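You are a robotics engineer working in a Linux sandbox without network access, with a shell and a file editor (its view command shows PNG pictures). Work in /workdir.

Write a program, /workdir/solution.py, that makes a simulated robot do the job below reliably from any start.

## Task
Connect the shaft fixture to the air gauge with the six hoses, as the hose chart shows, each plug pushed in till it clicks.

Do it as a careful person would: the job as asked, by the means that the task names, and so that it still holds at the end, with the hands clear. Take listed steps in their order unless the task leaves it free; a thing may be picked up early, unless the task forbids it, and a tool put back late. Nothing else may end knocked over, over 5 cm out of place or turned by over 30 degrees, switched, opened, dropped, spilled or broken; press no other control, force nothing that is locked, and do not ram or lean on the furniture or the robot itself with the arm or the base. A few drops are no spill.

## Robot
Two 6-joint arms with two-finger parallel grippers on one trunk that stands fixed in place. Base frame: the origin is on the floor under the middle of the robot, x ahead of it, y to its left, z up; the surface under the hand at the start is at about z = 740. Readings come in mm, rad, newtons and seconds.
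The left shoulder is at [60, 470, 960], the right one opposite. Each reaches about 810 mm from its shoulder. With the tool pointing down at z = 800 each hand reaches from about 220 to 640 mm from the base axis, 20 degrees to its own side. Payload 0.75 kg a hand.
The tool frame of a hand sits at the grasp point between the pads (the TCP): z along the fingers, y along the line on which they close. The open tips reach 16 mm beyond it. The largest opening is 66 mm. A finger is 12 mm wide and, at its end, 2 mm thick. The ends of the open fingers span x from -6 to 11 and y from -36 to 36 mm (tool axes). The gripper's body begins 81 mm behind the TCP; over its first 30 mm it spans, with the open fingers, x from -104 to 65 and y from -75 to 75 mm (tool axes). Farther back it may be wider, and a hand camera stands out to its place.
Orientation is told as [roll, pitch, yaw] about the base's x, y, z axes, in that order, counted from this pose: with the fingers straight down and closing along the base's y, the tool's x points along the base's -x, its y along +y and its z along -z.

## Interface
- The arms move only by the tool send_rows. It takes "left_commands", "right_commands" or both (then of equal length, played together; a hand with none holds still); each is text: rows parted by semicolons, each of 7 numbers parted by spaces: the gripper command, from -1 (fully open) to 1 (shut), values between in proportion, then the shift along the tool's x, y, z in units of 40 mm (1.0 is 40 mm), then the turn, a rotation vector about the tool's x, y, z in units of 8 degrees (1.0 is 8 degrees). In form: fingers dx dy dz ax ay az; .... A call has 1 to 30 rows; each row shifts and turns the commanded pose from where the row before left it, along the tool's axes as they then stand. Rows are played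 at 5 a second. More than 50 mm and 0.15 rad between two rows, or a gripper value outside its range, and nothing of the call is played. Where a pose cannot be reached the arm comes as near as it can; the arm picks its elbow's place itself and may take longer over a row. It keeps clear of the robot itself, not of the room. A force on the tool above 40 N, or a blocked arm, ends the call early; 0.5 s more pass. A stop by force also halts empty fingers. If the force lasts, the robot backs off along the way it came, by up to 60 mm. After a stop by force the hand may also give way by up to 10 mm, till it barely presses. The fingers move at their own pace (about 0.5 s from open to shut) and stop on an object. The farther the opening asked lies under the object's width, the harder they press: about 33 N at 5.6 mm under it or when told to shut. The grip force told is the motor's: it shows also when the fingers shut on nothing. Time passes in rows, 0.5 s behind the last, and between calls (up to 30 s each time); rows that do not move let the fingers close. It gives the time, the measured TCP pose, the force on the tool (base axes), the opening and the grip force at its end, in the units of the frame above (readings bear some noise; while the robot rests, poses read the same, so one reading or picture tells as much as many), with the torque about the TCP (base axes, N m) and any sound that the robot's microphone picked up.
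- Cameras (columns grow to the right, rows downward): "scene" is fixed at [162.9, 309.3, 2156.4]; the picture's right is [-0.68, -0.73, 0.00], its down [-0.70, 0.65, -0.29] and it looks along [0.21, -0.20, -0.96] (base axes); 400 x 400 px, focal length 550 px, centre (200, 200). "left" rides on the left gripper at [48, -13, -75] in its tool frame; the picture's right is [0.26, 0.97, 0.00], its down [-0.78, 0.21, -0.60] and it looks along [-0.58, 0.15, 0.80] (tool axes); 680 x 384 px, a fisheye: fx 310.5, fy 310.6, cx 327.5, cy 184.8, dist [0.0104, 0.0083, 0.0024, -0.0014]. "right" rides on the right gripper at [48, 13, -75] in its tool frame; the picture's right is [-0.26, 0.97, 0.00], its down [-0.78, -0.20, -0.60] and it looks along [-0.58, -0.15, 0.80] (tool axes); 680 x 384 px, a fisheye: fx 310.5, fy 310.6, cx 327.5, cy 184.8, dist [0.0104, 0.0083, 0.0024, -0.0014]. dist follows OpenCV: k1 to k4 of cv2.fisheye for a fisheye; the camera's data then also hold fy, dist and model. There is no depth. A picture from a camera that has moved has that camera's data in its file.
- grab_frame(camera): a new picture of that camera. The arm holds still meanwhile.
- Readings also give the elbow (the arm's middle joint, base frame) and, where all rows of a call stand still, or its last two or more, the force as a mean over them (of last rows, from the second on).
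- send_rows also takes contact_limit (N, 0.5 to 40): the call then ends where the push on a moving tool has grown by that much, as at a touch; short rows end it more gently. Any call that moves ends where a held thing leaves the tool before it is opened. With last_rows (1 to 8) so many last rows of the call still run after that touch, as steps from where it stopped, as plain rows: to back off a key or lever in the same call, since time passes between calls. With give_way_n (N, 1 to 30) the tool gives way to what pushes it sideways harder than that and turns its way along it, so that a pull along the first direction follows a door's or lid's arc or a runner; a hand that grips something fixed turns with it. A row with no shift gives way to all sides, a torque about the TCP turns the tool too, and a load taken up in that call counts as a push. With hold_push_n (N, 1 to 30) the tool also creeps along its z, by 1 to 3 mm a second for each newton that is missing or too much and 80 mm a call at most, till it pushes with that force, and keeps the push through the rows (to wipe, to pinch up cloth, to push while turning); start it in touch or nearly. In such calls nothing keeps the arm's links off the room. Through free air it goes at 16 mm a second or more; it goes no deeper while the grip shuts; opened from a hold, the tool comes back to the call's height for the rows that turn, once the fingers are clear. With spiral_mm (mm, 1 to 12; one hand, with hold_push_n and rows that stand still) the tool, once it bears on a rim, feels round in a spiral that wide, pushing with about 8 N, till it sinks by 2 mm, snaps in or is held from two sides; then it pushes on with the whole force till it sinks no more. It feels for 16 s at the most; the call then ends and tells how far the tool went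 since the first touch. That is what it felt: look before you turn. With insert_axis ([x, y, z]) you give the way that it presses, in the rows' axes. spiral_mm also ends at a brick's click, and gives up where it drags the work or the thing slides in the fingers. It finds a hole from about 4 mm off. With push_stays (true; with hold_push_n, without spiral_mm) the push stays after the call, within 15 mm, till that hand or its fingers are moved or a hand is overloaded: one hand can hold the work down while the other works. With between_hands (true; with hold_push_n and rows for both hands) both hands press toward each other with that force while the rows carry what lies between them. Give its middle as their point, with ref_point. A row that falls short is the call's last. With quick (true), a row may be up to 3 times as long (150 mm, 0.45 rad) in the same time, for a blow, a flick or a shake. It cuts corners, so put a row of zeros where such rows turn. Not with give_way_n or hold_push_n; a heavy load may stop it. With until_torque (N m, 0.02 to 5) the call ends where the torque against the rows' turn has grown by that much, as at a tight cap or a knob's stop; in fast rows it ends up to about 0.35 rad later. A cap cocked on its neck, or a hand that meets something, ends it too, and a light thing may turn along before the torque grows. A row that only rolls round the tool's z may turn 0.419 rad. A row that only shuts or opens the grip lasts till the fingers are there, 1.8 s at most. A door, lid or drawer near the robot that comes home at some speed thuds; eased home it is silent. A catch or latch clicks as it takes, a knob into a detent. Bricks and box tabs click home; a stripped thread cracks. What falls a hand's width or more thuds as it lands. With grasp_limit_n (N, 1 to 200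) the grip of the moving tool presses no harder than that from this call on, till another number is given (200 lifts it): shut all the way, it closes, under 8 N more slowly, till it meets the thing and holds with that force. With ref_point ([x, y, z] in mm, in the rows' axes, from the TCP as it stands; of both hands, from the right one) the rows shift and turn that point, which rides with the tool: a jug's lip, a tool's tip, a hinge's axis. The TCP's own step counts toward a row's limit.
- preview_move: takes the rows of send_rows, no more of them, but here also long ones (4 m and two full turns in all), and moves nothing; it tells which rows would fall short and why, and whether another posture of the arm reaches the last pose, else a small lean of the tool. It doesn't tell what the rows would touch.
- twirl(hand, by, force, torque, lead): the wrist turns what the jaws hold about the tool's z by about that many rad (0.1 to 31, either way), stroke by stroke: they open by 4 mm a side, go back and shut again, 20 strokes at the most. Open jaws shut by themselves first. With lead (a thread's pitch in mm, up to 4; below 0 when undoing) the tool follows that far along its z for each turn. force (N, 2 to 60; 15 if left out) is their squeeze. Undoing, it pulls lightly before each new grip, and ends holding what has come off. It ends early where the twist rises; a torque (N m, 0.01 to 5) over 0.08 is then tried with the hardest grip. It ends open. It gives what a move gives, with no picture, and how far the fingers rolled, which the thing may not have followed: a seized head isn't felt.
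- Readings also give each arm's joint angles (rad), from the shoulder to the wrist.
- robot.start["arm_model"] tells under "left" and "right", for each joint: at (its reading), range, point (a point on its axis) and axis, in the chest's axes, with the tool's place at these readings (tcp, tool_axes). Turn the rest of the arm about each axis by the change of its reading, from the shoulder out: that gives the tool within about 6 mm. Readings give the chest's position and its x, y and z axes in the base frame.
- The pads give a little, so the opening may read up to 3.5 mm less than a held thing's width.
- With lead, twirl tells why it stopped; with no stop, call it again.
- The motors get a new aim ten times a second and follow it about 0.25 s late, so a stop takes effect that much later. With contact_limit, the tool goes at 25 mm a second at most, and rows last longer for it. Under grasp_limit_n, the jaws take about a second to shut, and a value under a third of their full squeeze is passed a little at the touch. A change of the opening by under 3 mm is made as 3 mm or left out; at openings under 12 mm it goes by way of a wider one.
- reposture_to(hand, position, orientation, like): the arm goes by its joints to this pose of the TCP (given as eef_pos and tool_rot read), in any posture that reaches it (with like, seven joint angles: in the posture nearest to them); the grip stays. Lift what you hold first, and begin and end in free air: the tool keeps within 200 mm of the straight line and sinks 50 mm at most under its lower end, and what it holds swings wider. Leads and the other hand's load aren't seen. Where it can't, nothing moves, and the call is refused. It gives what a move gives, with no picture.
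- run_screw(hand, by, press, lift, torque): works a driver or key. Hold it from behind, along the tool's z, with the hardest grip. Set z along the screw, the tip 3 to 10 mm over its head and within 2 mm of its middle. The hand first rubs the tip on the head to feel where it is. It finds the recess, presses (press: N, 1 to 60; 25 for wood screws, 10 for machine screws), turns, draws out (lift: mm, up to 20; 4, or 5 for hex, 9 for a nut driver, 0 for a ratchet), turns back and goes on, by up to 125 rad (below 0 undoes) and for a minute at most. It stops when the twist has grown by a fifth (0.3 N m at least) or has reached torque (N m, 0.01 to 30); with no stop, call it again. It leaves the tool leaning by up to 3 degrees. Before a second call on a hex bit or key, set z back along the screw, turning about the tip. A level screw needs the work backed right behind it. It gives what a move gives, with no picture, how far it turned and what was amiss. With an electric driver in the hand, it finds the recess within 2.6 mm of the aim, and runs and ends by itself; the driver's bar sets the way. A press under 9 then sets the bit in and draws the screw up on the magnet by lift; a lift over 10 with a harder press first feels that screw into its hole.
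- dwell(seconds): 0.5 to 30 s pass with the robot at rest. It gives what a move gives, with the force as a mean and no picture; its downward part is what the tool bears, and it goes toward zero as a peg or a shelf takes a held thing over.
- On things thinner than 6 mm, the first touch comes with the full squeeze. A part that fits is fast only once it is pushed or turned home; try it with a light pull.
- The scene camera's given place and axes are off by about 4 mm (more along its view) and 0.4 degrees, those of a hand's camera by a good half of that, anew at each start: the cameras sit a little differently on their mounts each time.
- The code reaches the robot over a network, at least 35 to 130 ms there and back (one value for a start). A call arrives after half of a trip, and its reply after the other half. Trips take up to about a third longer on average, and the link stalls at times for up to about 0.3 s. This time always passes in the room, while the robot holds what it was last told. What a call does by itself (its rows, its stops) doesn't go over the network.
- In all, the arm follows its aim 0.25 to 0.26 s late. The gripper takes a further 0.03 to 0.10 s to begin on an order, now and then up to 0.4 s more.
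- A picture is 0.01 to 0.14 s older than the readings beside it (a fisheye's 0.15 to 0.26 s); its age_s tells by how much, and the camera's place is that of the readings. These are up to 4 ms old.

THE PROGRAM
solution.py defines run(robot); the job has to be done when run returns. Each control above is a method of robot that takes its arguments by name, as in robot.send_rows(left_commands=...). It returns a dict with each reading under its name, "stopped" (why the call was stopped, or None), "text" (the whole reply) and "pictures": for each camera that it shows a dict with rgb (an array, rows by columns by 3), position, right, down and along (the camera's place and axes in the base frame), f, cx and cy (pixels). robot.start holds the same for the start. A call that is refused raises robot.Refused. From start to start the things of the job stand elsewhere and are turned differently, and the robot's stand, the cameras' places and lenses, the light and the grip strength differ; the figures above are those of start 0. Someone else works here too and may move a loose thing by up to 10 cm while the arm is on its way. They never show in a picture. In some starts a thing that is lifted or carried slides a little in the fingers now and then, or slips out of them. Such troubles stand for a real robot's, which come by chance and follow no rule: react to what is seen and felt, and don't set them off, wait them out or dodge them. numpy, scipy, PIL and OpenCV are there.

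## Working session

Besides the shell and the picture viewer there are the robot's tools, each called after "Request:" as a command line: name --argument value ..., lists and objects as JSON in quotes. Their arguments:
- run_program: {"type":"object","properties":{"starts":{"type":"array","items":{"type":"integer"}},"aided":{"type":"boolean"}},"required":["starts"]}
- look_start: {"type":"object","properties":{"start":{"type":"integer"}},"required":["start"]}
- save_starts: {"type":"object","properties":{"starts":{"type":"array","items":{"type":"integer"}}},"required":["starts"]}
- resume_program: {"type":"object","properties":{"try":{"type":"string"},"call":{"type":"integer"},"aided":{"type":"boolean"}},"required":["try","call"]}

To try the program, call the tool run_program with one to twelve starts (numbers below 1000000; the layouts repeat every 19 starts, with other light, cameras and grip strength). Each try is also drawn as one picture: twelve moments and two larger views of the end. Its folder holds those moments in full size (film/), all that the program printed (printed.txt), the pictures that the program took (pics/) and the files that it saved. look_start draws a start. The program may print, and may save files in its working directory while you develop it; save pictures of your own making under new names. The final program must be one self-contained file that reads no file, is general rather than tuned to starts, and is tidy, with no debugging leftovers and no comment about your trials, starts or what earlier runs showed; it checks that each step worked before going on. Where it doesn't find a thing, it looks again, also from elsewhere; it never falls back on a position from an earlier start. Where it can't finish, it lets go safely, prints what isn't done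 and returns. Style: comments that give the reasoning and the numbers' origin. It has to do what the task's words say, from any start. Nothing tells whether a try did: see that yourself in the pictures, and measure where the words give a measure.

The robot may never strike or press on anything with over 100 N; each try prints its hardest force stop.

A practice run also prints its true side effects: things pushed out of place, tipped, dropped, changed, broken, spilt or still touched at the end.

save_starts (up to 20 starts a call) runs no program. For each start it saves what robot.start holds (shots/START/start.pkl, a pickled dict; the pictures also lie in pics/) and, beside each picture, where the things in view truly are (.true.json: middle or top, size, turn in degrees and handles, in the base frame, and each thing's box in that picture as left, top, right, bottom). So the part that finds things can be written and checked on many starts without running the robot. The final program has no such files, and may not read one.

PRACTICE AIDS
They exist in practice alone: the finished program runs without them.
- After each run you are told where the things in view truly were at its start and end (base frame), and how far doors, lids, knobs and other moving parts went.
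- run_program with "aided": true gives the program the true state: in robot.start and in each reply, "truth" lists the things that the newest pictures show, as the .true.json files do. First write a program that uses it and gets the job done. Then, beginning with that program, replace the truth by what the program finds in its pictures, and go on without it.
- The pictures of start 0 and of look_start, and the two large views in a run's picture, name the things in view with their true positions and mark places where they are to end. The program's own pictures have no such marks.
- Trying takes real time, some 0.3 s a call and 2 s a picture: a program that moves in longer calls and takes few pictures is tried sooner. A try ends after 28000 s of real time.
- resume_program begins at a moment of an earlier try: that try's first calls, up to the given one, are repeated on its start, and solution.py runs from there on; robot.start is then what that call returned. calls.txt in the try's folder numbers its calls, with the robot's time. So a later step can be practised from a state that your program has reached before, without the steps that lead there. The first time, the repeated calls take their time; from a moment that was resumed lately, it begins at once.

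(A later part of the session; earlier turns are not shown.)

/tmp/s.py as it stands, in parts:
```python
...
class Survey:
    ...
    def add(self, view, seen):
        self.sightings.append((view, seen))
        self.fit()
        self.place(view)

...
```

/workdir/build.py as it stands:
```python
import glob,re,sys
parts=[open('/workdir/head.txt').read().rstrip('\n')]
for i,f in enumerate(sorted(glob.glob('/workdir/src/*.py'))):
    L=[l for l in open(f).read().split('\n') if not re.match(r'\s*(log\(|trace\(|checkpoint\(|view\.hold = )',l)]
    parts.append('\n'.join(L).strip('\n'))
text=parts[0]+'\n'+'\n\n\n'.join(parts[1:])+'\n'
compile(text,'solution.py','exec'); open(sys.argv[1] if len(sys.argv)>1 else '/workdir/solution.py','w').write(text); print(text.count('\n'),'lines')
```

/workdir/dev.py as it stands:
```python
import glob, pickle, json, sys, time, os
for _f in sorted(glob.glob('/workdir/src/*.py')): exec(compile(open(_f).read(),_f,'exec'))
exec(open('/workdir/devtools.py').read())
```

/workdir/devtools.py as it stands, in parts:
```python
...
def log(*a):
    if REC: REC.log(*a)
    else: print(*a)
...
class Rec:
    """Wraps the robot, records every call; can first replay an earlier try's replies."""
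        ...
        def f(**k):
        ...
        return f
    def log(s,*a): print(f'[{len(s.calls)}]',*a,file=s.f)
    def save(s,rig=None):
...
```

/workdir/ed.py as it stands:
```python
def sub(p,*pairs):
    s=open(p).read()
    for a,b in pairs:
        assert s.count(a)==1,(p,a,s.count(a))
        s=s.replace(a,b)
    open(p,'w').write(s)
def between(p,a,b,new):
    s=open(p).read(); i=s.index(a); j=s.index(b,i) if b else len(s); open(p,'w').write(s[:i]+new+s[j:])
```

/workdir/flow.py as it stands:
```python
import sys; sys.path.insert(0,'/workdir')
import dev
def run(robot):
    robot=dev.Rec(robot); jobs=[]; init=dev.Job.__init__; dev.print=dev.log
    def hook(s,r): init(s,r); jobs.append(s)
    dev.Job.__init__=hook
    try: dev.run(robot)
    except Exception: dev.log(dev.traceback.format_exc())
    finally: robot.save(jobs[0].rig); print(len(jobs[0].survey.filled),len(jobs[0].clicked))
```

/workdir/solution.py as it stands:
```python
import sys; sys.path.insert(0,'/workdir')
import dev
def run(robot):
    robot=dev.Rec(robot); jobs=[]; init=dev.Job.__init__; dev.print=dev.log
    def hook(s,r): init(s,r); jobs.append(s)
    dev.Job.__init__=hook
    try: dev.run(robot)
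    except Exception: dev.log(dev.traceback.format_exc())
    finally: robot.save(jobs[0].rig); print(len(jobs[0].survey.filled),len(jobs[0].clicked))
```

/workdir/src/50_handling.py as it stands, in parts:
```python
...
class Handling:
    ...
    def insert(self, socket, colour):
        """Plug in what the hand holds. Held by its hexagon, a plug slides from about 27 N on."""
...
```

Request:
run_program --starts '[35,36,37,38,39,40,41,45,47,49,50,52]'

```text
start 35: the program crashed; ended at 31 s after 24 calls; force stops 0; side effects: none; picture: runs/027_start35/film.png
truly, at the start (base frame, mm): red air hose middle [283.0, 63.0, 744.0]; red hose plug middle [401.0, 119.0, 747.0], turned 119.0 degrees; red hose plug middle [416.0, 65.0, 747.0], turned 170.0 degrees; blue air hose middle [273.0, -102.0, 743.0]; blue hose plug middle [397.0, -148.0, 747.0], turned 157.0 degrees; blue hose plug middle [367.0, -195.0, 747.0], turned 143.0 degrees; yellow air hose middle [358.0, 164.0, 743.0]; yellow hose plug middle [480.0, 216.0, 747.0], turned -169.0 degrees; yellow hose plug middle [490.0, 161.0, 747.0], turned -168.0 degrees; green air hose middle [298.0, -396.0, 743.0]; green hose plug middle [431.0, -376.0, 747.0], turned -165.0 degrees; green hose plug middle [422.0, -430.0, 747.0], turned -175.0 degrees; black air hose middle [288.0, 12.0, 745.0]; black hose plug middle [415.0, -22.0, 747.0], turned -35.0 degrees; black hose plug middle [391.0, -72.0, 747.0], turned -159.0 degrees; white air hose middle [318.0, -272.0, 743.0]
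truly, at the end (base frame, mm): red air hose middle [283.0, 63.0, 744.0]; red hose plug middle [401.0, 119.0, 747.0], turned 119.0 degrees; red hose plug middle [416.0, 65.0, 747.0], turned 170.0 degrees; blue air hose middle [273.0, -102.0, 743.0]; blue hose plug middle [397.0, -148.0, 747.0], turned 157.0 degrees; blue hose plug middle [367.0, -195.0, 747.0], turned 143.0 degrees; yellow air hose middle [358.0, 164.0, 743.0]; yellow hose plug middle [480.0, 216.0, 747.0], turned -169.0 degrees; yellow hose plug middle [490.0, 161.0, 747.0], turned -168.0 degrees; green air hose middle [298.0, -396.0, 743.0]; green hose plug middle [431.0, -376.0, 747.0], turned -165.0 degrees; green hose plug middle [422.0, -430.0, 747.0], turned -175.0 degrees; black air hose middle [288.0, 12.0, 745.0]; black hose plug middle [415.0, -22.0, 747.0], turned -35.0 degrees; black hose plug middle [391.0, -72.0, 747.0], turned -159.0 degrees; white air hose middle [318.0, -272.0, 743.0]
0 0
Traceback (most recent call last):
  File "solution.py", line 7, in run
    try: dev.run(robot)
         ~~~~~~~^^^^^^^
  File "/workdir/src/60_job.py", line 232, in run
    job.prepare()
    ~~~~~~~~~~~^^
  File "/workdir/src/60_job.py", line 40, in prepare
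    self.attempt(self.explore, arm, sweep)
    ~~~~~~~~~~~~^^^^^^^^^^^^^^^^^^^^^^^^^^
  File "/workdir/src/60_job.py", line 22, in attempt
    step(*arguments)
    ~~~~^^^^^^^^^^^^
  File "/workdir/src/60_job.py", line 56, in explore
    self.scan()
    ~~~~~~~~~^^
  File "/workdir/src/50_handling.py", line 85, in scan
    log("scan", [(P.colour[:3], *P.p[:2].round().astype(int).tolist(), round(np.degrees(P.yaw)), round(float(P.quality), 2)) for P in found])
    ~~~^^^^^^^^^^^^^^^^^^^^^^^^^^^^^^^^^^^^^^^^^^^^^^^^^^^^^^^^^^^^^^^^^^^^^^^^^^^^^^^^^^^^^^^^^^^^^^^^^^^^^^^^^^^^^^^^^^^^^^^^^^^^^^^^^^^^^^
  File "<string>", line 5, in log
  File "<string>", line 35, in log
TypeError: log() got an unexpected keyword argument 'file'

During handling of the above exception, another exception occurred:

Traceback (most recent call last):
  File "solution.py", line 8, in run
    except Exception: dev.log(dev.traceback.format_exc())
                      ~~~~~~~^^^^^^^^^^^^^^^^^^^^^^^^^^^^
  File "<string>", line 5, in log
  File "<string>", line 35, in log
TypeError: log() got an unexpected keyword argument 'file'

start 36: the program crashed; ended at 31 s after 24 calls; force stops 0; side effects: none; picture: runs/027_start36/film.png
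truly, at the start (base frame, mm): red air hose middle [282.0, 108.0, 743.0]; red hose plug middle [413.0, 110.0, 747.0], turned 178.0 degrees; red hose plug middle [403.0, 55.0, 747.0], turned 164.0 degrees; blue air hose middle [298.0, -111.0, 743.0]; blue hose plug middle [430.0, -125.0, 747.0], turned 171.0 degrees; blue hose plug middle [412.0, -179.0, 747.0], turned 157.0 degrees; yellow air hose middle [372.0, 279.0, 743.0]; yellow hose plug middle [499.0, 242.0, 747.0], turned 152.0 degrees; yellow hose plug middle [472.0, 193.0, 747.0], turned 151.0 degrees; green air hose middle [359.0, -378.0, 743.0]; green hose plug middle [487.0, -412.0, 747.0], turned 161.0 degrees; green hose plug middle [461.0, -462.0, 747.0], turned 146.0 degrees; black air hose middle [302.0, -22.0, 743.0]; black hose plug middle [433.0, -2.0, 747.0], turned -175.0 degrees; black hose plug middle [430.0, -58.0, 747.0], turned 170.0 degrees; white air hose middle [328.0, -270.0, 743.0]
truly, at the end (base frame, mm): red air hose middle [282.0, 108.0, 743.0]; red hose plug middle [413.0, 110.0, 747.0], turned 178.0 degrees; red hose plug middle [403.0, 55.0, 747.0], turned 164.0 degrees; blue air hose middle [298.0, -111.0, 743.0]; blue hose plug middle [430.0, -125.0, 747.0], turned 171.0 degrees; blue hose plug middle [412.0, -179.0, 747.0], turned 157.0 degrees; yellow air hose middle [372.0, 279.0, 743.0]; yellow hose plug middle [499.0, 242.0, 747.0], turned 152.0 degrees; yellow hose plug middle [472.0, 193.0, 747.0], turned 151.0 degrees; green air hose middle [359.0, -378.0, 743.0]; green hose plug middle [487.0, -412.0, 747.0], turned 161.0 degrees; green hose plug middle [461.0, -462.0, 747.0], turned 146.0 degrees; black air hose middle [302.0, -22.0, 743.0]; black hose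 plug middle [433.0, -2.0, 747.0], turned -175.0 degrees; black hose plug middle [430.0, -58.0, 747.0], turned 170.0 degrees; white air hose middle [328.0, -270.0, 743.0]
0 0
Traceback (most recent call last):
  File "solution.py", line 7, in run
    try: dev.run(robot)
         ~~~~~~~^^^^^^^
  File "/workdir/src/60_job.py", line 232, in run
    job.prepare()
    ~~~~~~~~~~~^^
  File "/workdir/src/60_job.py", line 40, in prepare
    self.attempt(self.explore, arm, sweep)
    ~~~~~~~~~~~~^^^^^^^^^^^^^^^^^^^^^^^^^^
  File "/workdir/src/60_job.py", line 22, in attempt
    step(*arguments)
    ~~~~^^^^^^^^^^^^
  File "/workdir/src/60_job.py", line 56, in explore
    self.scan()
    ~~~~~~~~~^^
  File "/workdir/src/50_handling.py", line 85, in scan
    log("scan", [(P.colour[:3], *P.p[:2].round().astype(int).tolist(), round(np.degrees(P.yaw)), round(float(P.quality), 2)) for P in found])
    ~~~^^^^^^^^^^^^^^^^^^^^^^^^^^^^^^^^^^^^^^^^^^^^^^^^^^^^^^^^^^^^^^^^^^^^^^^^^^^^^^^^^^^^^^^^^^^^^^^^^^^^^^^^^^^^^^^^^^^^^^^^^^^^^^^^^^^^^^
  File "<string>", line 5, in log
  File "<string>", line 35, in log
TypeError: log() got an unexpected keyword argument 'file'

During handling of the above exception, another exception occurred:

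Traceback (most recent call last):
  File "solution.py", line 8, in run
    except Exception: dev.log(dev.traceback.format_exc())
                      ~~~~~~~^^^^^^^^^^^^^^^^^^^^^^^^^^^^
  File "<string>", line 5, in log
  File "<string>", line 35, in log
TypeError: log() got an unexpected keyword argument 'file'

start 37: the program crashed; ended at 30 s after 24 calls; force stops 0; side effects: none; picture: runs/027_start37/film.png
truly, at the start (base frame, mm): red air hose middle [288.0, 161.0, 743.0]; red hose plug middle [416.0, 129.0, 747.0], turned 163.0 degrees; red hose plug middle [391.0, 79.0, 747.0], turned 145.0 degrees; blue air hose middle [293.0, -84.0, 743.0]; blue hose plug middle [419.0, -124.0, 747.0], turned 160.0 degrees; blue hose plug middle [392.0, -173.0, 747.0], turned 146.0 degrees; yellow air hose middle [376.0, 239.0, 743.0]; yellow hose plug middle [500.0, 285.0, 747.0], turned -171.0 degrees; yellow hose plug middle [508.0, 229.0, 747.0], turned -172.0 degrees; green air hose middle [286.0, -448.0, 743.0]; green hose plug middle [390.0, -366.0, 747.0], turned -104.0 degrees; green hose plug middle [414.0, -416.0, 747.0], turned -160.0 degrees; black air hose middle [335.0, 67.0, 745.0]; black hose plug middle [463.0, 25.0, 747.0], turned -173.0 degrees; black hose plug middle [431.0, -21.0, 747.0], turned 142.0 degrees; white air hose middle [328.0, -358.0, 743.0]
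truly, at the end (base frame, mm): red air hose middle [288.0, 161.0, 743.0]; red hose plug middle [416.0, 129.0, 747.0], turned 163.0 degrees; red hose plug middle [391.0, 79.0, 747.0], turned 145.0 degrees; blue air hose middle [293.0, -84.0, 743.0]; blue hose plug middle [419.0, -124.0, 747.0], turned 160.0 degrees; blue hose plug middle [392.0, -173.0, 747.0], turned 146.0 degrees; yellow air hose middle [376.0, 239.0, 743.0]; yellow hose plug middle [500.0, 285.0, 747.0], turned -171.0 degrees; yellow hose plug middle [508.0, 229.0, 747.0], turned -172.0 degrees; green air hose middle [286.0, -448.0, 743.0]; green hose plug middle [390.0, -366.0, 747.0], turned -104.0 degrees; green hose plug middle [414.0, -416.0, 747.0], turned -160.0 degrees; black air hose middle [335.0, 67.0, 745.0]; black hose plug middle [463.0, 25.0, 747.0], turned -173.0 degrees; black hose plug middle [431.0, -21.0, 747.0], turned 142.0 degrees; white air hose middle [328.0, -358.0, 743.0]
0 0
Traceback (most recent call last):
  File "solution.py", line 7, in run
    try: dev.run(robot)
         ~~~~~~~^^^^^^^
  File "/workdir/src/60_job.py", line 232, in run
    job.prepare()
    ~~~~~~~~~~~^^
  File "/workdir/src/60_job.py", line 40, in prepare
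    self.attempt(self.explore, arm, sweep)
    ~~~~~~~~~~~~^^^^^^^^^^^^^^^^^^^^^^^^^^
  File "/workdir/src/60_job.py", line 22, in attempt
    step(*arguments)
    ~~~~^^^^^^^^^^^^
  File "/workdir/src/60_job.py", line 56, in explore
    self.scan()
    ~~~~~~~~~^^
  File "/workdir/src/50_handling.py", line 85, in scan
    log("scan", [(P.colour[:3], *P.p[:2].round().astype(int).tolist(), round(np.degrees(P.yaw)), round(float(P.quality), 2)) for P in found])
    ~~~^^^^^^^^^^^^^^^^^^^^^^^^^^^^^^^^^^^^^^^^^^^^^^^^^^^^^^^^^^^^^^^^^^^^^^^^^^^^^^^^^^^^^^^^^^^^^^^^^^^^^^^^^^^^^^^^^^^^^^^^^^^^^^^^^^^^^^
  File "<string>", line 5, in log
  File "<string>", line 35, in log
TypeError: log() got an unexpected keyword argument 'file'

During handling of the above exception, another exception occurred:

Traceback (most recent call last):
  File "solution.py", line 8, in run
    except Exception: dev.log(dev.traceback.format_exc())
                      ~~~~~~~^^^^^^^^^^^^^^^^^^^^^^^^^^^^
  File "<string>", line 5, in log
  File "<string>", line 35, in log
TypeError: log() got an unexpected keyword argument 'file'

start 38: the program crashed; ended at 32 s after 24 calls; force stops 0; side effects: none; picture: runs/027_start38/film.png
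truly, at the start (base frame, mm): red air hose middle [270.0, 98.0, 743.0]; red hose plug middle [402.0, 96.0, 747.0], turned 176.0 degrees; red hose plug middle [389.0, 42.0, 747.0], turned 162.0 degrees; blue air hose middle [292.0, -97.0, 747.0]; blue hose plug middle [425.0, -127.0, 747.0], turned -23.0 degrees; blue hose plug middle [393.0, -174.0, 747.0], turned 98.0 degrees; yellow air hose middle [427.0, 235.0, 743.0]; yellow hose plug middle [551.0, 281.0, 747.0], turned -171.0 degrees; yellow hose plug middle [559.0, 225.0, 747.0], turned -172.0 degrees; green air hose middle [428.0, -361.0, 743.0]; green hose plug middle [557.0, -391.0, 747.0], turned 159.0 degrees; green hose plug middle [533.0, -442.0, 747.0], turned 145.0 degrees; black air hose middle [338.0, -85.0, 744.0]; black hose plug middle [446.0, -9.0, 747.0], turned 123.0 degrees; black hose plug middle [469.0, -61.0, 747.0], turned 134.0 degrees; white air hose middle [331.0, -269.0, 743.0]
truly, at the end (base frame, mm): red air hose middle [270.0, 98.0, 743.0]; red hose plug middle [402.0, 96.0, 747.0], turned 176.0 degrees; red hose plug middle [389.0, 42.0, 747.0], turned 162.0 degrees; blue air hose middle [292.0, -97.0, 747.0]; blue hose plug middle [425.0, -127.0, 747.0], turned -23.0 degrees; blue hose plug middle [393.0, -174.0, 747.0], turned 98.0 degrees; yellow air hose middle [427.0, 235.0, 743.0]; yellow hose plug middle [551.0, 281.0, 747.0], turned -171.0 degrees; yellow hose plug middle [559.0, 225.0, 747.0], turned -172.0 degrees; green air hose middle [428.0, -361.0, 743.0]; green hose plug middle [557.0, -391.0, 747.0], turned 159.0 degrees; green hose plug middle [533.0, -442.0, 747.0], turned 145.0 degrees; black air hose middle [338.0, -85.0, 744.0]; black hose plug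 middle [446.0, -9.0, 747.0], turned 123.0 degrees; black hose plug middle [469.0, -61.0, 747.0], turned 134.0 degrees; white air hose middle [331.0, -269.0, 743.0]
0 0
Traceback (most recent call last):
  File "solution.py", line 7, in run
    try: dev.run(robot)
         ~~~~~~~^^^^^^^
  File "/workdir/src/60_job.py", line 232, in run
    job.prepare()
    ~~~~~~~~~~~^^
  File "/workdir/src/60_job.py", line 40, in prepare
    self.attempt(self.explore, arm, sweep)
    ~~~~~~~~~~~~^^^^^^^^^^^^^^^^^^^^^^^^^^
  File "/workdir/src/60_job.py", line 22, in attempt
    step(*arguments)
    ~~~~^^^^^^^^^^^^
  File "/workdir/src/60_job.py", line 56, in explore
    self.scan()
    ~~~~~~~~~^^
  File "/workdir/src/50_handling.py", line 85, in scan
    log("scan", [(P.colour[:3], *P.p[:2].round().astype(int).tolist(), round(np.degrees(P.yaw)), round(float(P.quality), 2)) for P in found])
    ~~~^^^^^^^^^^^^^^^^^^^^^^^^^^^^^^^^^^^^^^^^^^^^^^^^^^^^^^^^^^^^^^^^^^^^^^^^^^^^^^^^^^^^^^^^^^^^^^^^^^^^^^^^^^^^^^^^^^^^^^^^^^^^^^^^^^^^^^
  File "<string>", line 5, in log
  File "<string>", line 35, in log
TypeError: log() got an unexpected keyword argument 'file'

During handling of the above exception, another exception occurred:

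Traceback (most recent call last):
  File "solution.py", line 8, in run
    except Exception: dev.log(dev.traceback.format_exc())
                      ~~~~~~~^^^^^^^^^^^^^^^^^^^^^^^^^^^^
  File "<string>", line 5, in log
  File "<string>", line 35, in log
TypeError: log() got an unexpected keyword argument 'file'

start 39: the program crashed; ended at 33 s after 24 calls; force stops 0; side effects: none; picture: runs/027_start39/film.png
truly, at the start (base frame, mm): red air hose middle [302.0, 50.0, 743.0]; red hose plug middle [428.0, 88.0, 747.0], turned -167.0 degrees; red hose plug middle [433.0, 32.0, 747.0], turned 180.0 degrees; blue air hose middle [357.0, -197.0, 743.0]; blue hose plug middle [478.0, -152.0, 747.0], turned -165.0 degrees; blue hose plug middle [491.0, -207.0, 747.0], turned 176.0 degrees; yellow air hose middle [343.0, 236.0, 743.0]; yellow hose plug middle [469.0, 276.0, 747.0], turned -173.0 degrees; yellow hose plug middle [474.0, 220.0, 747.0], turned -175.0 degrees; green air hose middle [426.0, -448.0, 743.0]; green hose plug middle [554.0, -417.0, 747.0], turned -170.0 degrees; green hose plug middle [556.0, -473.0, 747.0], turned 175.0 degrees; black air hose middle [306.0, -70.0, 743.0]; black hose plug middle [438.0, -55.0, 747.0], turned -177.0 degrees; black hose plug middle [432.0, -110.0, 747.0], turned 168.0 degrees; white air hose middle [295.0, -332.0, 743.0]
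truly, at the end (base frame, mm): red air hose middle [302.0, 50.0, 743.0]; red hose plug middle [428.0, 88.0, 747.0], turned -167.0 degrees; red hose plug middle [433.0, 32.0, 747.0], turned 180.0 degrees; blue air hose middle [357.0, -197.0, 743.0]; blue hose plug middle [478.0, -152.0, 747.0], turned -165.0 degrees; blue hose plug middle [491.0, -207.0, 747.0], turned 176.0 degrees; yellow air hose middle [343.0, 236.0, 743.0]; yellow hose plug middle [469.0, 276.0, 747.0], turned -173.0 degrees; yellow hose plug middle [474.0, 220.0, 747.0], turned -175.0 degrees; green air hose middle [426.0, -448.0, 743.0]; green hose plug middle [554.0, -417.0, 747.0], turned -170.0 degrees; green hose plug middle [556.0, -473.0, 747.0], turned 175.0 degrees; black air hose middle [306.0, -70.0, 743.0]; black hose plug middle [438.0, -55.0, 747.0], turned -177.0 degrees; black hose plug middle [432.0, -110.0, 747.0], turned 168.0 degrees; white air hose middle [295.0, -332.0, 743.0]
0 0
Traceback (most recent call last):
  File "solution.py", line 7, in run
    try: dev.run(robot)
         ~~~~~~~^^^^^^^
  File "/workdir/src/60_job.py", line 232, in run
    job.prepare()
    ~~~~~~~~~~~^^
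  File "/workdir/src/60_job.py", line 40, in prepare
    self.attempt(self.explore, arm, sweep)
    ~~~~~~~~~~~~^^^^^^^^^^^^^^^^^^^^^^^^^^
  File "/workdir/src/60_job.py", line 22, in attempt
    step(*arguments)
    ~~~~^^^^^^^^^^^^
  File "/workdir/src/60_job.py", line 56, in explore
    self.scan()
    ~~~~~~~~~^^
  File "/workdir/src/50_handling.py", line 85, in scan
    log("scan", [(P.colour[:3], *P.p[:2].round().astype(int).tolist(), round(np.degrees(P.yaw)), round(float(P.quality), 2)) for P in found])
    ~~~^^^^^^^^^^^^^^^^^^^^^^^^^^^^^^^^^^^^^^^^^^^^^^^^^^^^^^^^^^^^^^^^^^^^^^^^^^^^^^^^^^^^^^^^^^^^^^^^^^^^^^^^^^^^^^^^^^^^^^^^^^^^^^^^^^^^^^
  File "<string>", line 5, in log
  File "<string>", line 35, in log
TypeError: log() got an unexpected keyword argument 'file'

During handling of the above exception, another exception occurred:

Traceback (most recent call last):
  File "solution.py", line 8, in run
    except Exception: dev.log(dev.traceback.format_exc())
                      ~~~~~~~^^^^^^^^^^^^^^^^^^^^^^^^^^^^
  File "<string>", line 5, in log
  File "<string>", line 35, in log
TypeError: log() got an unexpected keyword argument 'file'

start 40: the program crashed; ended at 30 s after 24 calls; force stops 0; side effects: none; picture: runs/027_start40/film.png
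truly, at the start (base frame, mm): red air hose middle [325.0, 101.0, 745.0]; red hose plug middle [459.0, 111.0, 747.0], turned 111.0 degrees; red hose plug middle [447.0, 53.0, 747.0], turned 54.0 degrees; blue air hose middle [348.0, -110.0, 743.0]; blue hose plug middle [480.0, -115.0, 747.0], turned 175.0 degrees; blue hose plug middle [466.0, -169.0, 747.0], turned 162.0 degrees; yellow air hose middle [358.0, 245.0, 743.0]; yellow hose plug middle [486.0, 279.0, 747.0], turned -176.0 degrees; yellow hose plug middle [489.0, 223.0, 747.0], turned -177.0 degrees; green air hose middle [450.0, -510.0, 743.0]; green hose plug middle [554.0, -428.0, 747.0], turned -145.0 degrees; green hose plug middle [578.0, -478.0, 747.0], turned -160.0 degrees; black air hose middle [357.0, 23.0, 743.0]; black hose plug middle [484.0, -13.0, 747.0], turned 143.0 degrees; black hose plug middle [459.0, -63.0, 747.0], turned 140.0 degrees; white air hose middle [297.0, -227.0, 743.0]
truly, at the end (base frame, mm): red air hose middle [325.0, 101.0, 745.0]; red hose plug middle [459.0, 111.0, 747.0], turned 111.0 degrees; red hose plug middle [447.0, 53.0, 747.0], turned 54.0 degrees; blue air hose middle [348.0, -110.0, 743.0]; blue hose plug middle [480.0, -115.0, 747.0], turned 175.0 degrees; blue hose plug middle [466.0, -169.0, 747.0], turned 162.0 degrees; yellow air hose middle [358.0, 245.0, 743.0]; yellow hose plug middle [486.0, 279.0, 747.0], turned -176.0 degrees; yellow hose plug middle [489.0, 223.0, 747.0], turned -177.0 degrees; green air hose middle [450.0, -510.0, 743.0]; green hose plug middle [554.0, -428.0, 747.0], turned -145.0 degrees; green hose plug middle [578.0, -478.0, 747.0], turned -160.0 degrees; black air hose middle [357.0, 23.0, 743.0]; black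 hose plug middle [484.0, -13.0, 747.0], turned 143.0 degrees; black hose plug middle [459.0, -63.0, 747.0], turned 140.0 degrees; white air hose middle [297.0, -227.0, 743.0]
0 0
Traceback (most recent call last):
  File "solution.py", line 7, in run
    try: dev.run(robot)
         ~~~~~~~^^^^^^^
  File "/workdir/src/60_job.py", line 232, in run
    job.prepare()
    ~~~~~~~~~~~^^
  File "/workdir/src/60_job.py", line 40, in prepare
    self.attempt(self.explore, arm, sweep)
    ~~~~~~~~~~~~^^^^^^^^^^^^^^^^^^^^^^^^^^
  File "/workdir/src/60_job.py", line 22, in attempt
    step(*arguments)
    ~~~~^^^^^^^^^^^^
  File "/workdir/src/60_job.py", line 56, in explore
    self.scan()
    ~~~~~~~~~^^
  File "/workdir/src/50_handling.py", line 85, in scan
    log("scan", [(P.colour[:3], *P.p[:2].round().astype(int).tolist(), round(np.degrees(P.yaw)), round(float(P.quality), 2)) for P in found])
    ~~~^^^^^^^^^^^^^^^^^^^^^^^^^^^^^^^^^^^^^^^^^^^^^^^^^^^^^^^^^^^^^^^^^^^^^^^^^^^^^^^^^^^^^^^^^^^^^^^^^^^^^^^^^^^^^^^^^^^^^^^^^^^^^^^^^^^^^^
  File "<string>", line 5, in log
  File "<string>", line 35, in log
TypeError: log() got an unexpected keyword argument 'file'

During handling of the above exception, another exception occurred:

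Traceback (most recent call last):
  File "solution.py", line 8, in run
    except Exception: dev.log(dev.traceback.format_exc())
                      ~~~~~~~^^^^^^^^^^^^^^^^^^^^^^^^^^^^
  File "<string>", line 5, in log
  File "<string>", line 35, in log
TypeError: log() got an unexpected keyword argument 'file'

start 41: the program crashed; ended at 31 s after 24 calls; force stops 0; side effects: none; picture: runs/027_start41/film.png
truly, at the start (base frame, mm): red air hose middle [309.0, 53.0, 743.0]; red hose plug middle [436.0, 86.0, 747.0], turned -169.0 degrees; red hose plug middle [439.0, 30.0, 747.0], turned 178.0 degrees; blue air hose middle [317.0, -95.0, 746.0]; blue hose plug middle [435.0, -146.0, 747.0], turned -98.0 degrees; blue hose plug middle [411.0, -194.0, 747.0], turned -139.0 degrees; yellow air hose middle [320.0, 311.0, 743.0]; yellow hose plug middle [443.0, 264.0, 747.0], turned 148.0 degrees; yellow hose plug middle [413.0, 217.0, 747.0], turned 146.0 degrees; green air hose middle [352.0, -399.0, 743.0]; green hose plug middle [481.0, -370.0, 747.0], turned -171.0 degrees; green hose plug middle [481.0, -426.0, 747.0], turned 174.0 degrees; black air hose middle [329.0, -53.0, 744.0]; black hose plug middle [453.0, -7.0, 747.0], turned 110.0 degrees; black hose plug middle [461.0, -62.0, 747.0], turned 102.0 degrees; white air hose middle [288.0, -267.0, 743.0]
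truly, at the end (base frame, mm): red air hose middle [309.0, 53.0, 743.0]; red hose plug middle [436.0, 86.0, 747.0], turned -169.0 degrees; red hose plug middle [439.0, 30.0, 747.0], turned 178.0 degrees; blue air hose middle [317.0, -95.0, 746.0]; blue hose plug middle [435.0, -146.0, 747.0], turned -98.0 degrees; blue hose plug middle [411.0, -194.0, 747.0], turned -139.0 degrees; yellow air hose middle [320.0, 311.0, 743.0]; yellow hose plug middle [443.0, 264.0, 747.0], turned 148.0 degrees; yellow hose plug middle [413.0, 217.0, 747.0], turned 146.0 degrees; green air hose middle [352.0, -399.0, 743.0]; green hose plug middle [481.0, -370.0, 747.0], turned -171.0 degrees; green hose plug middle [481.0, -426.0, 747.0], turned 174.0 degrees; black air hose middle [329.0, -53.0, 744.0]; black hose plug middle [453.0, -7.0, 747.0], turned 110.0 degrees; black hose plug middle [461.0, -62.0, 747.0], turned 102.0 degrees; white air hose middle [288.0, -267.0, 743.0]
0 0
Traceback (most recent call last):
  File "solution.py", line 7, in run
    try: dev.run(robot)
         ~~~~~~~^^^^^^^
  File "/workdir/src/60_job.py", line 232, in run
    job.prepare()
    ~~~~~~~~~~~^^
  File "/workdir/src/60_job.py", line 40, in prepare
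    self.attempt(self.explore, arm, sweep)
    ~~~~~~~~~~~~^^^^^^^^^^^^^^^^^^^^^^^^^^
  File "/workdir/src/60_job.py", line 22, in attempt
    step(*arguments)
    ~~~~^^^^^^^^^^^^
  File "/workdir/src/60_job.py", line 56, in explore
    self.scan()
    ~~~~~~~~~^^
  File "/workdir/src/50_handling.py", line 85, in scan
    log("scan", [(P.colour[:3], *P.p[:2].round().astype(int).tolist(), round(np.degrees(P.yaw)), round(float(P.quality), 2)) for P in found])
    ~~~^^^^^^^^^^^^^^^^^^^^^^^^^^^^^^^^^^^^^^^^^^^^^^^^^^^^^^^^^^^^^^^^^^^^^^^^^^^^^^^^^^^^^^^^^^^^^^^^^^^^^^^^^^^^^^^^^^^^^^^^^^^^^^^^^^^^^^
  File "<string>", line 5, in log
  File "<string>", line 35, in log
TypeError: log() got an unexpected keyword argument 'file'

During handling of the above exception, another exception occurred:

Traceback (most recent call last):
  File "solution.py", line 8, in run
    except Exception: dev.log(dev.traceback.format_exc())
                      ~~~~~~~^^^^^^^^^^^^^^^^^^^^^^^^^^^^
  File "<string>", line 5, in log
  File "<string>", line 35, in log
TypeError: log() got an unexpected keyword argument 'file'

start 45: the program crashed; ended at 30 s after 24 calls; force stops 0; side effects: none; picture: runs/027_start45/film.png
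truly, at the start (base frame, mm): red air hose middle [280.0, 74.0, 743.0]; red hose plug middle [409.0, 98.0, 747.0], turned -173.0 degrees; red hose plug middle [408.0, 42.0, 747.0], turned 174.0 degrees; blue air hose middle [367.0, -149.0, 743.0]; blue hose plug middle [496.0, -122.0, 747.0], turned -171.0 degrees; blue hose plug middle [495.0, -178.0, 747.0], turned 175.0 degrees; yellow air hose middle [399.0, 248.0, 743.0]; yellow hose plug middle [524.0, 206.0, 747.0], turned 150.0 degrees; yellow hose plug middle [496.0, 158.0, 747.0], turned 149.0 degrees; green air hose middle [281.0, -389.0, 743.0]; green hose plug middle [413.0, -400.0, 747.0], turned 172.0 degrees; green hose plug middle [396.0, -454.0, 747.0], turned 156.0 degrees; black air hose middle [352.0, 6.0, 743.0]; black hose plug middle [486.0, 18.0, 747.0], turned 176.0 degrees; black hose plug middle [473.0, -36.0, 747.0], turned 162.0 degrees; white air hose middle [295.0, -253.0, 743.0]
truly, at the end (base frame, mm): red air hose middle [280.0, 74.0, 743.0]; red hose plug middle [409.0, 98.0, 747.0], turned -173.0 degrees; red hose plug middle [408.0, 42.0, 747.0], turned 174.0 degrees; blue air hose middle [367.0, -149.0, 743.0]; blue hose plug middle [496.0, -122.0, 747.0], turned -171.0 degrees; blue hose plug middle [495.0, -178.0, 747.0], turned 175.0 degrees; yellow air hose middle [399.0, 248.0, 743.0]; yellow hose plug middle [524.0, 206.0, 747.0], turned 150.0 degrees; yellow hose plug middle [496.0, 158.0, 747.0], turned 149.0 degrees; green air hose middle [281.0, -389.0, 743.0]; green hose plug middle [413.0, -400.0, 747.0], turned 172.0 degrees; green hose plug middle [396.0, -454.0, 747.0], turned 156.0 degrees; black air hose middle [352.0, 6.0, 743.0]; black hose plug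 middle [486.0, 18.0, 747.0], turned 176.0 degrees; black hose plug middle [473.0, -36.0, 747.0], turned 162.0 degrees; white air hose middle [295.0, -253.0, 743.0]
0 0
Traceback (most recent call last):
  File "solution.py", line 7, in run
    try: dev.run(robot)
         ~~~~~~~^^^^^^^
  File "/workdir/src/60_job.py", line 232, in run
    job.prepare()
    ~~~~~~~~~~~^^
  File "/workdir/src/60_job.py", line 40, in prepare
    self.attempt(self.explore, arm, sweep)
    ~~~~~~~~~~~~^^^^^^^^^^^^^^^^^^^^^^^^^^
  File "/workdir/src/60_job.py", line 22, in attempt
    step(*arguments)
    ~~~~^^^^^^^^^^^^
  File "/workdir/src/60_job.py", line 56, in explore
    self.scan()
    ~~~~~~~~~^^
  File "/workdir/src/50_handling.py", line 85, in scan
    log("scan", [(P.colour[:3], *P.p[:2].round().astype(int).tolist(), round(np.degrees(P.yaw)), round(float(P.quality), 2)) for P in found])
    ~~~^^^^^^^^^^^^^^^^^^^^^^^^^^^^^^^^^^^^^^^^^^^^^^^^^^^^^^^^^^^^^^^^^^^^^^^^^^^^^^^^^^^^^^^^^^^^^^^^^^^^^^^^^^^^^^^^^^^^^^^^^^^^^^^^^^^^^^
  File "<string>", line 5, in log
  File "<string>", line 35, in log
TypeError: log() got an unexpected keyword argument 'file'

During handling of the above exception, another exception occurred:

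Traceback (most recent call last):
  File "solution.py", line 8, in run
    except Exception: dev.log(dev.traceback.format_exc())
                      ~~~~~~~^^^^^^^^^^^^^^^^^^^^^^^^^^^^
  File "<string>", line 5, in log
  File "<string>", line 35, in log
TypeError: log() got an unexpected keyword argument 'file'

start 47: the program crashed; ended at 32 s after 24 calls; force stops 0; side effects: none; picture: runs/027_start47/film.png
truly, at the start (base frame, mm): red air hose middle [338.0, 39.0, 743.0]; red hose plug middle [461.0, 86.0, 747.0], turned -162.0 degrees; red hose plug middle [469.0, 31.0, 747.0], turned -176.0 degrees; blue air hose middle [362.0, -223.0, 743.0]; blue hose plug middle [476.0, -157.0, 747.0], turned -154.0 degrees; blue hose plug middle [493.0, -211.0, 747.0], turned -165.0 degrees; yellow air hose middle [424.0, 245.0, 743.0]; yellow hose plug middle [556.0, 241.0, 747.0], turned 167.0 degrees; yellow hose plug middle [542.0, 187.0, 747.0], turned 166.0 degrees; green air hose middle [399.0, -326.0, 745.0]; green hose plug middle [518.0, -368.0, 747.0], turned 85.0 degrees; green hose plug middle [486.0, -414.0, 747.0], turned 178.0 degrees; black air hose middle [303.0, -121.0, 743.0]; black hose plug middle [404.0, -35.0, 747.0], turned -143.0 degrees; black hose plug middle [430.0, -85.0, 747.0], turned -158.0 degrees; white air hose middle [277.0, -338.0, 743.0]
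truly, at the end (base frame, mm): red air hose middle [338.0, 39.0, 743.0]; red hose plug middle [461.0, 86.0, 747.0], turned -162.0 degrees; red hose plug middle [469.0, 31.0, 747.0], turned -176.0 degrees; blue air hose middle [362.0, -223.0, 743.0]; blue hose plug middle [476.0, -157.0, 747.0], turned -154.0 degrees; blue hose plug middle [493.0, -211.0, 747.0], turned -165.0 degrees; yellow air hose middle [424.0, 245.0, 743.0]; yellow hose plug middle [556.0, 241.0, 747.0], turned 167.0 degrees; yellow hose plug middle [542.0, 187.0, 747.0], turned 166.0 degrees; green air hose middle [399.0, -326.0, 745.0]; green hose plug middle [518.0, -368.0, 747.0], turned 85.0 degrees; green hose plug middle [486.0, -414.0, 747.0], turned 178.0 degrees; black air hose middle [303.0, -121.0, 743.0]; black hose plug middle [404.0, -35.0, 747.0], turned -143.0 degrees; black hose plug middle [430.0, -85.0, 747.0], turned -158.0 degrees; white air hose middle [277.0, -338.0, 743.0]
0 0
Traceback (most recent call last):
  File "solution.py", line 7, in run
    try: dev.run(robot)
         ~~~~~~~^^^^^^^
  File "/workdir/src/60_job.py", line 232, in run
    job.prepare()
    ~~~~~~~~~~~^^
  File "/workdir/src/60_job.py", line 40, in prepare
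    self.attempt(self.explore, arm, sweep)
    ~~~~~~~~~~~~^^^^^^^^^^^^^^^^^^^^^^^^^^
  File "/workdir/src/60_job.py", line 22, in attempt
    step(*arguments)
    ~~~~^^^^^^^^^^^^
  File "/workdir/src/60_job.py", line 56, in explore
    self.scan()
    ~~~~~~~~~^^
  File "/workdir/src/50_handling.py", line 85, in scan
    log("scan", [(P.colour[:3], *P.p[:2].round().astype(int).tolist(), round(np.degrees(P.yaw)), round(float(P.quality), 2)) for P in found])
    ~~~^^^^^^^^^^^^^^^^^^^^^^^^^^^^^^^^^^^^^^^^^^^^^^^^^^^^^^^^^^^^^^^^^^^^^^^^^^^^^^^^^^^^^^^^^^^^^^^^^^^^^^^^^^^^^^^^^^^^^^^^^^^^^^^^^^^^^^
  File "<string>", line 5, in log
  File "<string>", line 35, in log
TypeError: log() got an unexpected keyword argument 'file'

During handling of the above exception, another exception occurred:

Traceback (most recent call last):
  File "solution.py", line 8, in run
    except Exception: dev.log(dev.traceback.format_exc())
                      ~~~~~~~^^^^^^^^^^^^^^^^^^^^^^^^^^^^
  File "<string>", line 5, in log
  File "<string>", line 35, in log
TypeError: log() got an unexpected keyword argument 'file'

start 49: the program crashed; ended at 31 s after 24 calls; force stops 0; side effects: none; picture: runs/027_start49/film.png
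truly, at the start (base frame, mm): red air hose middle [291.0, 28.0, 743.0]; red hose plug middle [389.0, 117.0, 747.0], turned -141.0 degrees; red hose plug middle [417.0, 68.0, 747.0], turned -155.0 degrees; blue air hose middle [295.0, -216.0, 743.0]; blue hose plug middle [393.0, -127.0, 747.0], turned 31.0 degrees; blue hose plug middle [421.0, -176.0, 747.0], turned -151.0 degrees; yellow air hose middle [309.0, 228.0, 743.0]; yellow hose plug middle [441.0, 224.0, 747.0], turned 167.0 degrees; yellow hose plug middle [427.0, 169.0, 747.0], turned 166.0 degrees; green air hose middle [417.0, -529.0, 743.0]; green hose plug middle [515.0, -440.0, 747.0], turned -142.0 degrees; green hose plug middle [543.0, -489.0, 747.0], turned -157.0 degrees; black air hose middle [358.0, -117.0, 743.0]; black hose plug middle [490.0, -112.0, 747.0], turned -170.0 degrees; white air hose middle [332.0, -312.0, 743.0]; white hose plug middle [447.0, -245.0, 747.0], turned -154.0 degrees
truly, at the end (base frame, mm): red air hose middle [291.0, 28.0, 743.0]; red hose plug middle [389.0, 117.0, 747.0], turned -141.0 degrees; red hose plug middle [417.0, 68.0, 747.0], turned -155.0 degrees; blue air hose middle [295.0, -216.0, 743.0]; blue hose plug middle [393.0, -127.0, 747.0], turned 31.0 degrees; blue hose plug middle [421.0, -176.0, 747.0], turned -151.0 degrees; yellow air hose middle [309.0, 228.0, 743.0]; yellow hose plug middle [441.0, 224.0, 747.0], turned 167.0 degrees; yellow hose plug middle [427.0, 169.0, 747.0], turned 166.0 degrees; green air hose middle [417.0, -529.0, 743.0]; green hose plug middle [515.0, -440.0, 747.0], turned -142.0 degrees; green hose plug middle [543.0, -489.0, 747.0], turned -157.0 degrees; black air hose middle [358.0, -117.0, 743.0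]; black hose plug middle [476.0, -57.0, 747.0], turned -158.0 degrees; black hose plug middle [490.0, -112.0, 747.0], turned -170.0 degrees; white air hose middle [332.0, -312.0, 743.0]
0 0
Traceback (most recent call last):
  File "solution.py", line 7, in run
    try: dev.run(robot)
         ~~~~~~~^^^^^^^
  File "/workdir/src/60_job.py", line 232, in run
    job.prepare()
    ~~~~~~~~~~~^^
  File "/workdir/src/60_job.py", line 40, in prepare
    self.attempt(self.explore, arm, sweep)
    ~~~~~~~~~~~~^^^^^^^^^^^^^^^^^^^^^^^^^^
  File "/workdir/src/60_job.py", line 22, in attempt
    step(*arguments)
    ~~~~^^^^^^^^^^^^
  File "/workdir/src/60_job.py", line 56, in explore
    self.scan()
    ~~~~~~~~~^^
  File "/workdir/src/50_handling.py", line 85, in scan
    log("scan", [(P.colour[:3], *P.p[:2].round().astype(int).tolist(), round(np.degrees(P.yaw)), round(float(P.quality), 2)) for P in found])
    ~~~^^^^^^^^^^^^^^^^^^^^^^^^^^^^^^^^^^^^^^^^^^^^^^^^^^^^^^^^^^^^^^^^^^^^^^^^^^^^^^^^^^^^^^^^^^^^^^^^^^^^^^^^^^^^^^^^^^^^^^^^^^^^^^^^^^^^^^
  File "<string>", line 5, in log
  File "<string>", line 35, in log
TypeError: log() got an unexpected keyword argument 'file'

During handling of the above exception, another exception occurred:

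Traceback (most recent call last):
  File "solution.py", line 8, in run
    except Exception: dev.log(dev.traceback.format_exc())
                      ~~~~~~~^^^^^^^^^^^^^^^^^^^^^^^^^^^^
  File "<string>", line 5, in log
  File "<string>", line 35, in log
TypeError: log() got an unexpected keyword argument 'file'

start 50: the program crashed; ended at 30 s after 24 calls; force stops 0; side effects: none; picture: runs/027_start50/film.png
truly, at the start (base frame, mm): red air hose middle [339.0, 138.0, 743.0]; red hose plug middle [466.0, 101.0, 747.0], turned 160.0 degrees; red hose plug middle [439.0, 52.0, 747.0], turned 147.0 degrees; blue air hose middle [285.0, -137.0, 747.0]; blue hose plug middle [424.0, -117.0, 747.0], turned 5.0 degrees; blue hose plug middle [401.0, -178.0, 748.0], turned 8.0 degrees; yellow air hose middle [404.0, 254.0, 743.0]; yellow hose plug middle [533.0, 285.0, 747.0], turned -178.0 degrees; yellow hose plug middle [534.0, 229.0, 747.0], turned -179.0 degrees; green air hose middle [447.0, -360.0, 743.0]; green hose plug middle [575.0, -396.0, 747.0], turned 160.0 degrees; green hose plug middle [548.0, -445.0, 747.0], turned 147.0 degrees; black air hose middle [361.0, -127.0, 746.0]; black hose plug middle [478.0, -65.0, 747.0], turned -78.0 degrees; black hose plug middle [493.0, -120.0, 747.0], turned -89.0 degrees; white air hose middle [320.0, -168.0, 748.0]
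truly, at the end (base frame, mm): red air hose middle [339.0, 138.0, 743.0]; red hose plug middle [466.0, 101.0, 747.0], turned 160.0 degrees; red hose plug middle [439.0, 52.0, 747.0], turned 147.0 degrees; blue air hose middle [285.0, -137.0, 747.0]; blue hose plug middle [424.0, -117.0, 747.0], turned 5.0 degrees; blue hose plug middle [401.0, -178.0, 748.0], turned 8.0 degrees; yellow air hose middle [404.0, 254.0, 743.0]; yellow hose plug middle [533.0, 285.0, 747.0], turned -178.0 degrees; yellow hose plug middle [534.0, 229.0, 747.0], turned -179.0 degrees; green air hose middle [447.0, -360.0, 743.0]; green hose plug middle [575.0, -396.0, 747.0], turned 160.0 degrees; green hose plug middle [548.0, -445.0, 747.0], turned 147.0 degrees; black air hose middle [361.0, -127.0, 746.0]; black hose plug middle [478.0, -65.0, 747.0], turned -78.0 degrees; black hose plug middle [493.0, -120.0, 747.0], turned -89.0 degrees; white air hose middle [320.0, -168.0, 748.0]
0 0
Traceback (most recent call last):
  File "solution.py", line 7, in run
    try: dev.run(robot)
         ~~~~~~~^^^^^^^
  File "/workdir/src/60_job.py", line 232, in run
    job.prepare()
    ~~~~~~~~~~~^^
  File "/workdir/src/60_job.py", line 40, in prepare
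    self.attempt(self.explore, arm, sweep)
    ~~~~~~~~~~~~^^^^^^^^^^^^^^^^^^^^^^^^^^
  File "/workdir/src/60_job.py", line 22, in attempt
    step(*arguments)
    ~~~~^^^^^^^^^^^^
  File "/workdir/src/60_job.py", line 56, in explore
    self.scan()
    ~~~~~~~~~^^
  File "/workdir/src/50_handling.py", line 85, in scan
    log("scan", [(P.colour[:3], *P.p[:2].round().astype(int).tolist(), round(np.degrees(P.yaw)), round(float(P.quality), 2)) for P in found])
    ~~~^^^^^^^^^^^^^^^^^^^^^^^^^^^^^^^^^^^^^^^^^^^^^^^^^^^^^^^^^^^^^^^^^^^^^^^^^^^^^^^^^^^^^^^^^^^^^^^^^^^^^^^^^^^^^^^^^^^^^^^^^^^^^^^^^^^^^^
  File "<string>", line 5, in log
  File "<string>", line 35, in log
TypeError: log() got an unexpected keyword argument 'file'

During handling of the above exception, another exception occurred:

Traceback (most recent call last):
  File "solution.py", line 8, in run
    except Exception: dev.log(dev.traceback.format_exc())
                      ~~~~~~~^^^^^^^^^^^^^^^^^^^^^^^^^^^^
  File "<string>", line 5, in log
  File "<string>", line 35, in log
TypeError: log() got an unexpected keyword argument 'file'

start 52: the program crashed; ended at 33 s after 24 calls; force stops 0; side effects: none; picture: runs/027_start52/film.png
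truly, at the start (base frame, mm): red air hose middle [299.0, 1.0, 746.0]; red hose plug middle [401.0, 83.0, 747.0], turned -43.0 degrees; red hose plug middle [427.0, 37.0, 747.0], turned 29.0 degrees; blue air hose middle [282.0, -209.0, 743.0]; blue hose plug middle [403.0, -158.0, 747.0], turned -164.0 degrees; blue hose plug middle [416.0, -213.0, 747.0], turned 176.0 degrees; yellow air hose middle [337.0, 188.0, 743.0]; yellow hose plug middle [469.0, 197.0, 747.0], turned 173.0 degrees; yellow hose plug middle [461.0, 142.0, 747.0], turned 172.0 degrees; green air hose middle [278.0, -446.0, 743.0]; green hose plug middle [389.0, -373.0, 747.0], turned -151.0 degrees; green hose plug middle [409.0, -426.0, 747.0], turned -165.0 degrees; black air hose middle [301.0, -9.0, 744.0]; black hose plug middle [436.0, -17.0, 747.0], turned 159.0 degrees; black hose plug middle [415.0, -72.0, 747.0], turned -3.0 degrees; white air hose middle [357.0, -295.0, 743.0]
truly, at the end (base frame, mm): red air hose middle [299.0, 1.0, 746.0]; red hose plug middle [401.0, 83.0, 747.0], turned -43.0 degrees; red hose plug middle [427.0, 37.0, 747.0], turned 29.0 degrees; blue air hose middle [282.0, -209.0, 743.0]; blue hose plug middle [403.0, -158.0, 747.0], turned -164.0 degrees; blue hose plug middle [416.0, -213.0, 747.0], turned 176.0 degrees; yellow air hose middle [337.0, 188.0, 743.0]; yellow hose plug middle [469.0, 197.0, 747.0], turned 173.0 degrees; yellow hose plug middle [461.0, 142.0, 747.0], turned 172.0 degrees; green air hose middle [278.0, -446.0, 743.0]; green hose plug middle [389.0, -373.0, 747.0], turned -151.0 degrees; green hose plug middle [409.0, -426.0, 747.0], turned -165.0 degrees; black air hose middle [301.0, -9.0, 744.0]; black hose plug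 middle [436.0, -17.0, 747.0], turned 159.0 degrees; black hose plug middle [415.0, -72.0, 747.0], turned -3.0 degrees; white air hose middle [357.0, -295.0, 743.0]
0 0
Traceback (most recent call last):
  File "solution.py", line 7, in run
    try: dev.run(robot)
         ~~~~~~~^^^^^^^
  File "/workdir/src/60_job.py", line 232, in run
    job.prepare()
    ~~~~~~~~~~~^^
  File "/workdir/src/60_job.py", line 40, in prepare
    self.attempt(self.explore, arm, sweep)
    ~~~~~~~~~~~~^^^^^^^^^^^^^^^^^^^^^^^^^^
  File "/workdir/src/60_job.py", line 22, in attempt
    step(*arguments)
    ~~~~^^^^^^^^^^^^
  File "/workdir/src/60_job.py", line 56, in explore
    self.scan()
    ~~~~~~~~~^^
  File "/workdir/src/50_handling.py", line 85, in scan
    log("scan", [(P.colour[:3], *P.p[:2].round().astype(int).tolist(), round(np.degrees(P.yaw)), round(float(P.quality), 2)) for P in found])
    ~~~^^^^^^^^^^^^^^^^^^^^^^^^^^^^^^^^^^^^^^^^^^^^^^^^^^^^^^^^^^^^^^^^^^^^^^^^^^^^^^^^^^^^^^^^^^^^^^^^^^^^^^^^^^^^^^^^^^^^^^^^^^^^^^^^^^^^^^
  File "<string>", line 5, in log
  File "<string>", line 35, in log
TypeError: log() got an unexpected keyword argument 'file'

During handling of the above exception, another exception occurred:

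Traceback (most recent call last):
  File "solution.py", line 8, in run
    except Exception: dev.log(dev.traceback.format_exc())
                      ~~~~~~~^^^^^^^^^^^^^^^^^^^^^^^^^^^^
  File "<string>", line 5, in log
  File "<string>", line 35, in log
TypeError: log() got an unexpected keyword argument 'file'
```

```bash
cd /workdir; python - <<'E'
from ed import *
sub('devtools.py',("print(f'[{len(s.calls)}]',*a,file=s.f)","s.f.write(' '.join(map(str,(f'[{len(s.calls)}]',*a)))+'\\n')"))
sub('flow.py',("dev.log(dev.traceback.format_exc())","robot.f.write(dev.traceback.format_exc()); print('CRASH')"))
E
rm -rf runs/027_*/pics runs/027_*/film; mkdir -p /tmp/sm; cd /tmp/sm; cat > sm.py <<'E'
import sys; sys.path.insert(0,'/workdir')
import dev
from dev import *
robot=Rec(None,'022_start34'); dev.print=dev.log
try: dev.run(robot)
except SystemExit as e: print(e)
E
python sm.py; tail -5 out.txt | cut -c1-200; cd /workdir; cp flow.py solution.py
```

```text
replay differs at 64: send_rows grab_frame
[28] scan [('red', 481, 79, -35, 0.99), ('whi', 464, -316, -4, 0.98), ('whi', 469, -261, -3, 0.96), ('blu', 414, -218, -11, 0.96), ('bla', 461, -15, -3, 0.95), ('blu', 426, -163, -11, 0.95), ('red', 4
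[55] scan [('blu', 441, -152, -12, 0.93), ('bla', 473, -3, -1, 0.93), ('bla', 474, -60, 0, 0.92), ('gre', 447, -393, 28, 0.92), ('gre', 473, -443, 28, 0.92), ('blu', 431, -208, -12, 0.9), ('whi', 482,
[57] scan [('bla', 474, -60, -1, 0.95), ('whi', 484, -305, -5, 0.95), ('red', 491, 90, -31, 0.95), ('blu', 431, -208, -12, 0.94), ('blu', 442, -153, -12, 0.91), ('red', 461, 43, -36, 0.9), ('whi', 487
[59] scan [('blu', 431, -208, -14, 0.93), ('blu', 441, -152, -11, 0.91), ('gre', 448, -393, 30, 0.9), ('bla', 474, -3, -2, 0.87), ('bla', 474, -59, 1, 0.87), ('gre', 474, -443, 30, 0.86), ('whi', 475,
[62] note chart [5, 4, 3, 2, 1, 0] [5, 4, 3, 2, 1, 0] 0.0 0.0 4
```

```bash
cd /workdir; cat > lint.py <<'E'
import ast,sys,builtins,symtable,re
src=open(sys.argv[1]).read(); top=symtable.symtable(src,'s','exec'); defined={s.get_name() for s in top.get_symbols() if s.is_assigned() or s.is_imported() or s.is_namespace()}
used=set()
def walk(t):
    for s in t.get_symbols():
        if s.is_referenced() and (s.is_global() or t is top):
            used.add(s.get_name())
            if s.get_name() not in defined and not hasattr(builtins,s.get_name()): print('undefined',s.get_name(),t.get_name())
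        if t.get_type()=='function' and s.is_local() and not s.is_referenced() and not s.is_parameter() and s.get_name()!='_' and not any(s.get_name() in [x.get_name() for x in c.get_symbols()] for c in t.get_children()): print('unused local',s.get_name(),t.get_name())
    for c in t.get_children(): walk(c)
walk(top); print('unused globals',defined-used-{'run'})
tree=ast.parse(src); loads={n.attr for n in ast.walk(tree) if isinstance(n,ast.Attribute) and isinstance(n.ctx,ast.Load)}
print('unused members',[f.name for c in tree.body if isinstance(c,ast.ClassDef) for f in c.body if isinstance(f,ast.FunctionDef) and f.name not in loads and not f.name.startswith('__')],{n.attr for n in ast.walk(tree) if isinstance(n,ast.Attribute) and isinstance(n.ctx,ast.Store)}-loads)
E
python build.py /tmp/s.py; python lint.py /tmp/s.py
```

```text
2043 lines
unused local normals __init__
unused local angles lathe
unused local eye plug_edges
unused local eye finger_edges
unused local middle body
unused local inward body
unused local eye behind_fingers
unused local axis strays
unused local R poses_between
unused local chest __init__
unused local inward socket_roll
unused local side boot_colour
unused local seen inspect
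unused local pose_of plug_depth
unused local outside plug_depth
unused local inward look_at
unused local p drag
unused local R drag
unused local shift drag
unused local places next_hose
unused local far next_hose
unused globals set()
unused members ['rays'] set()
```

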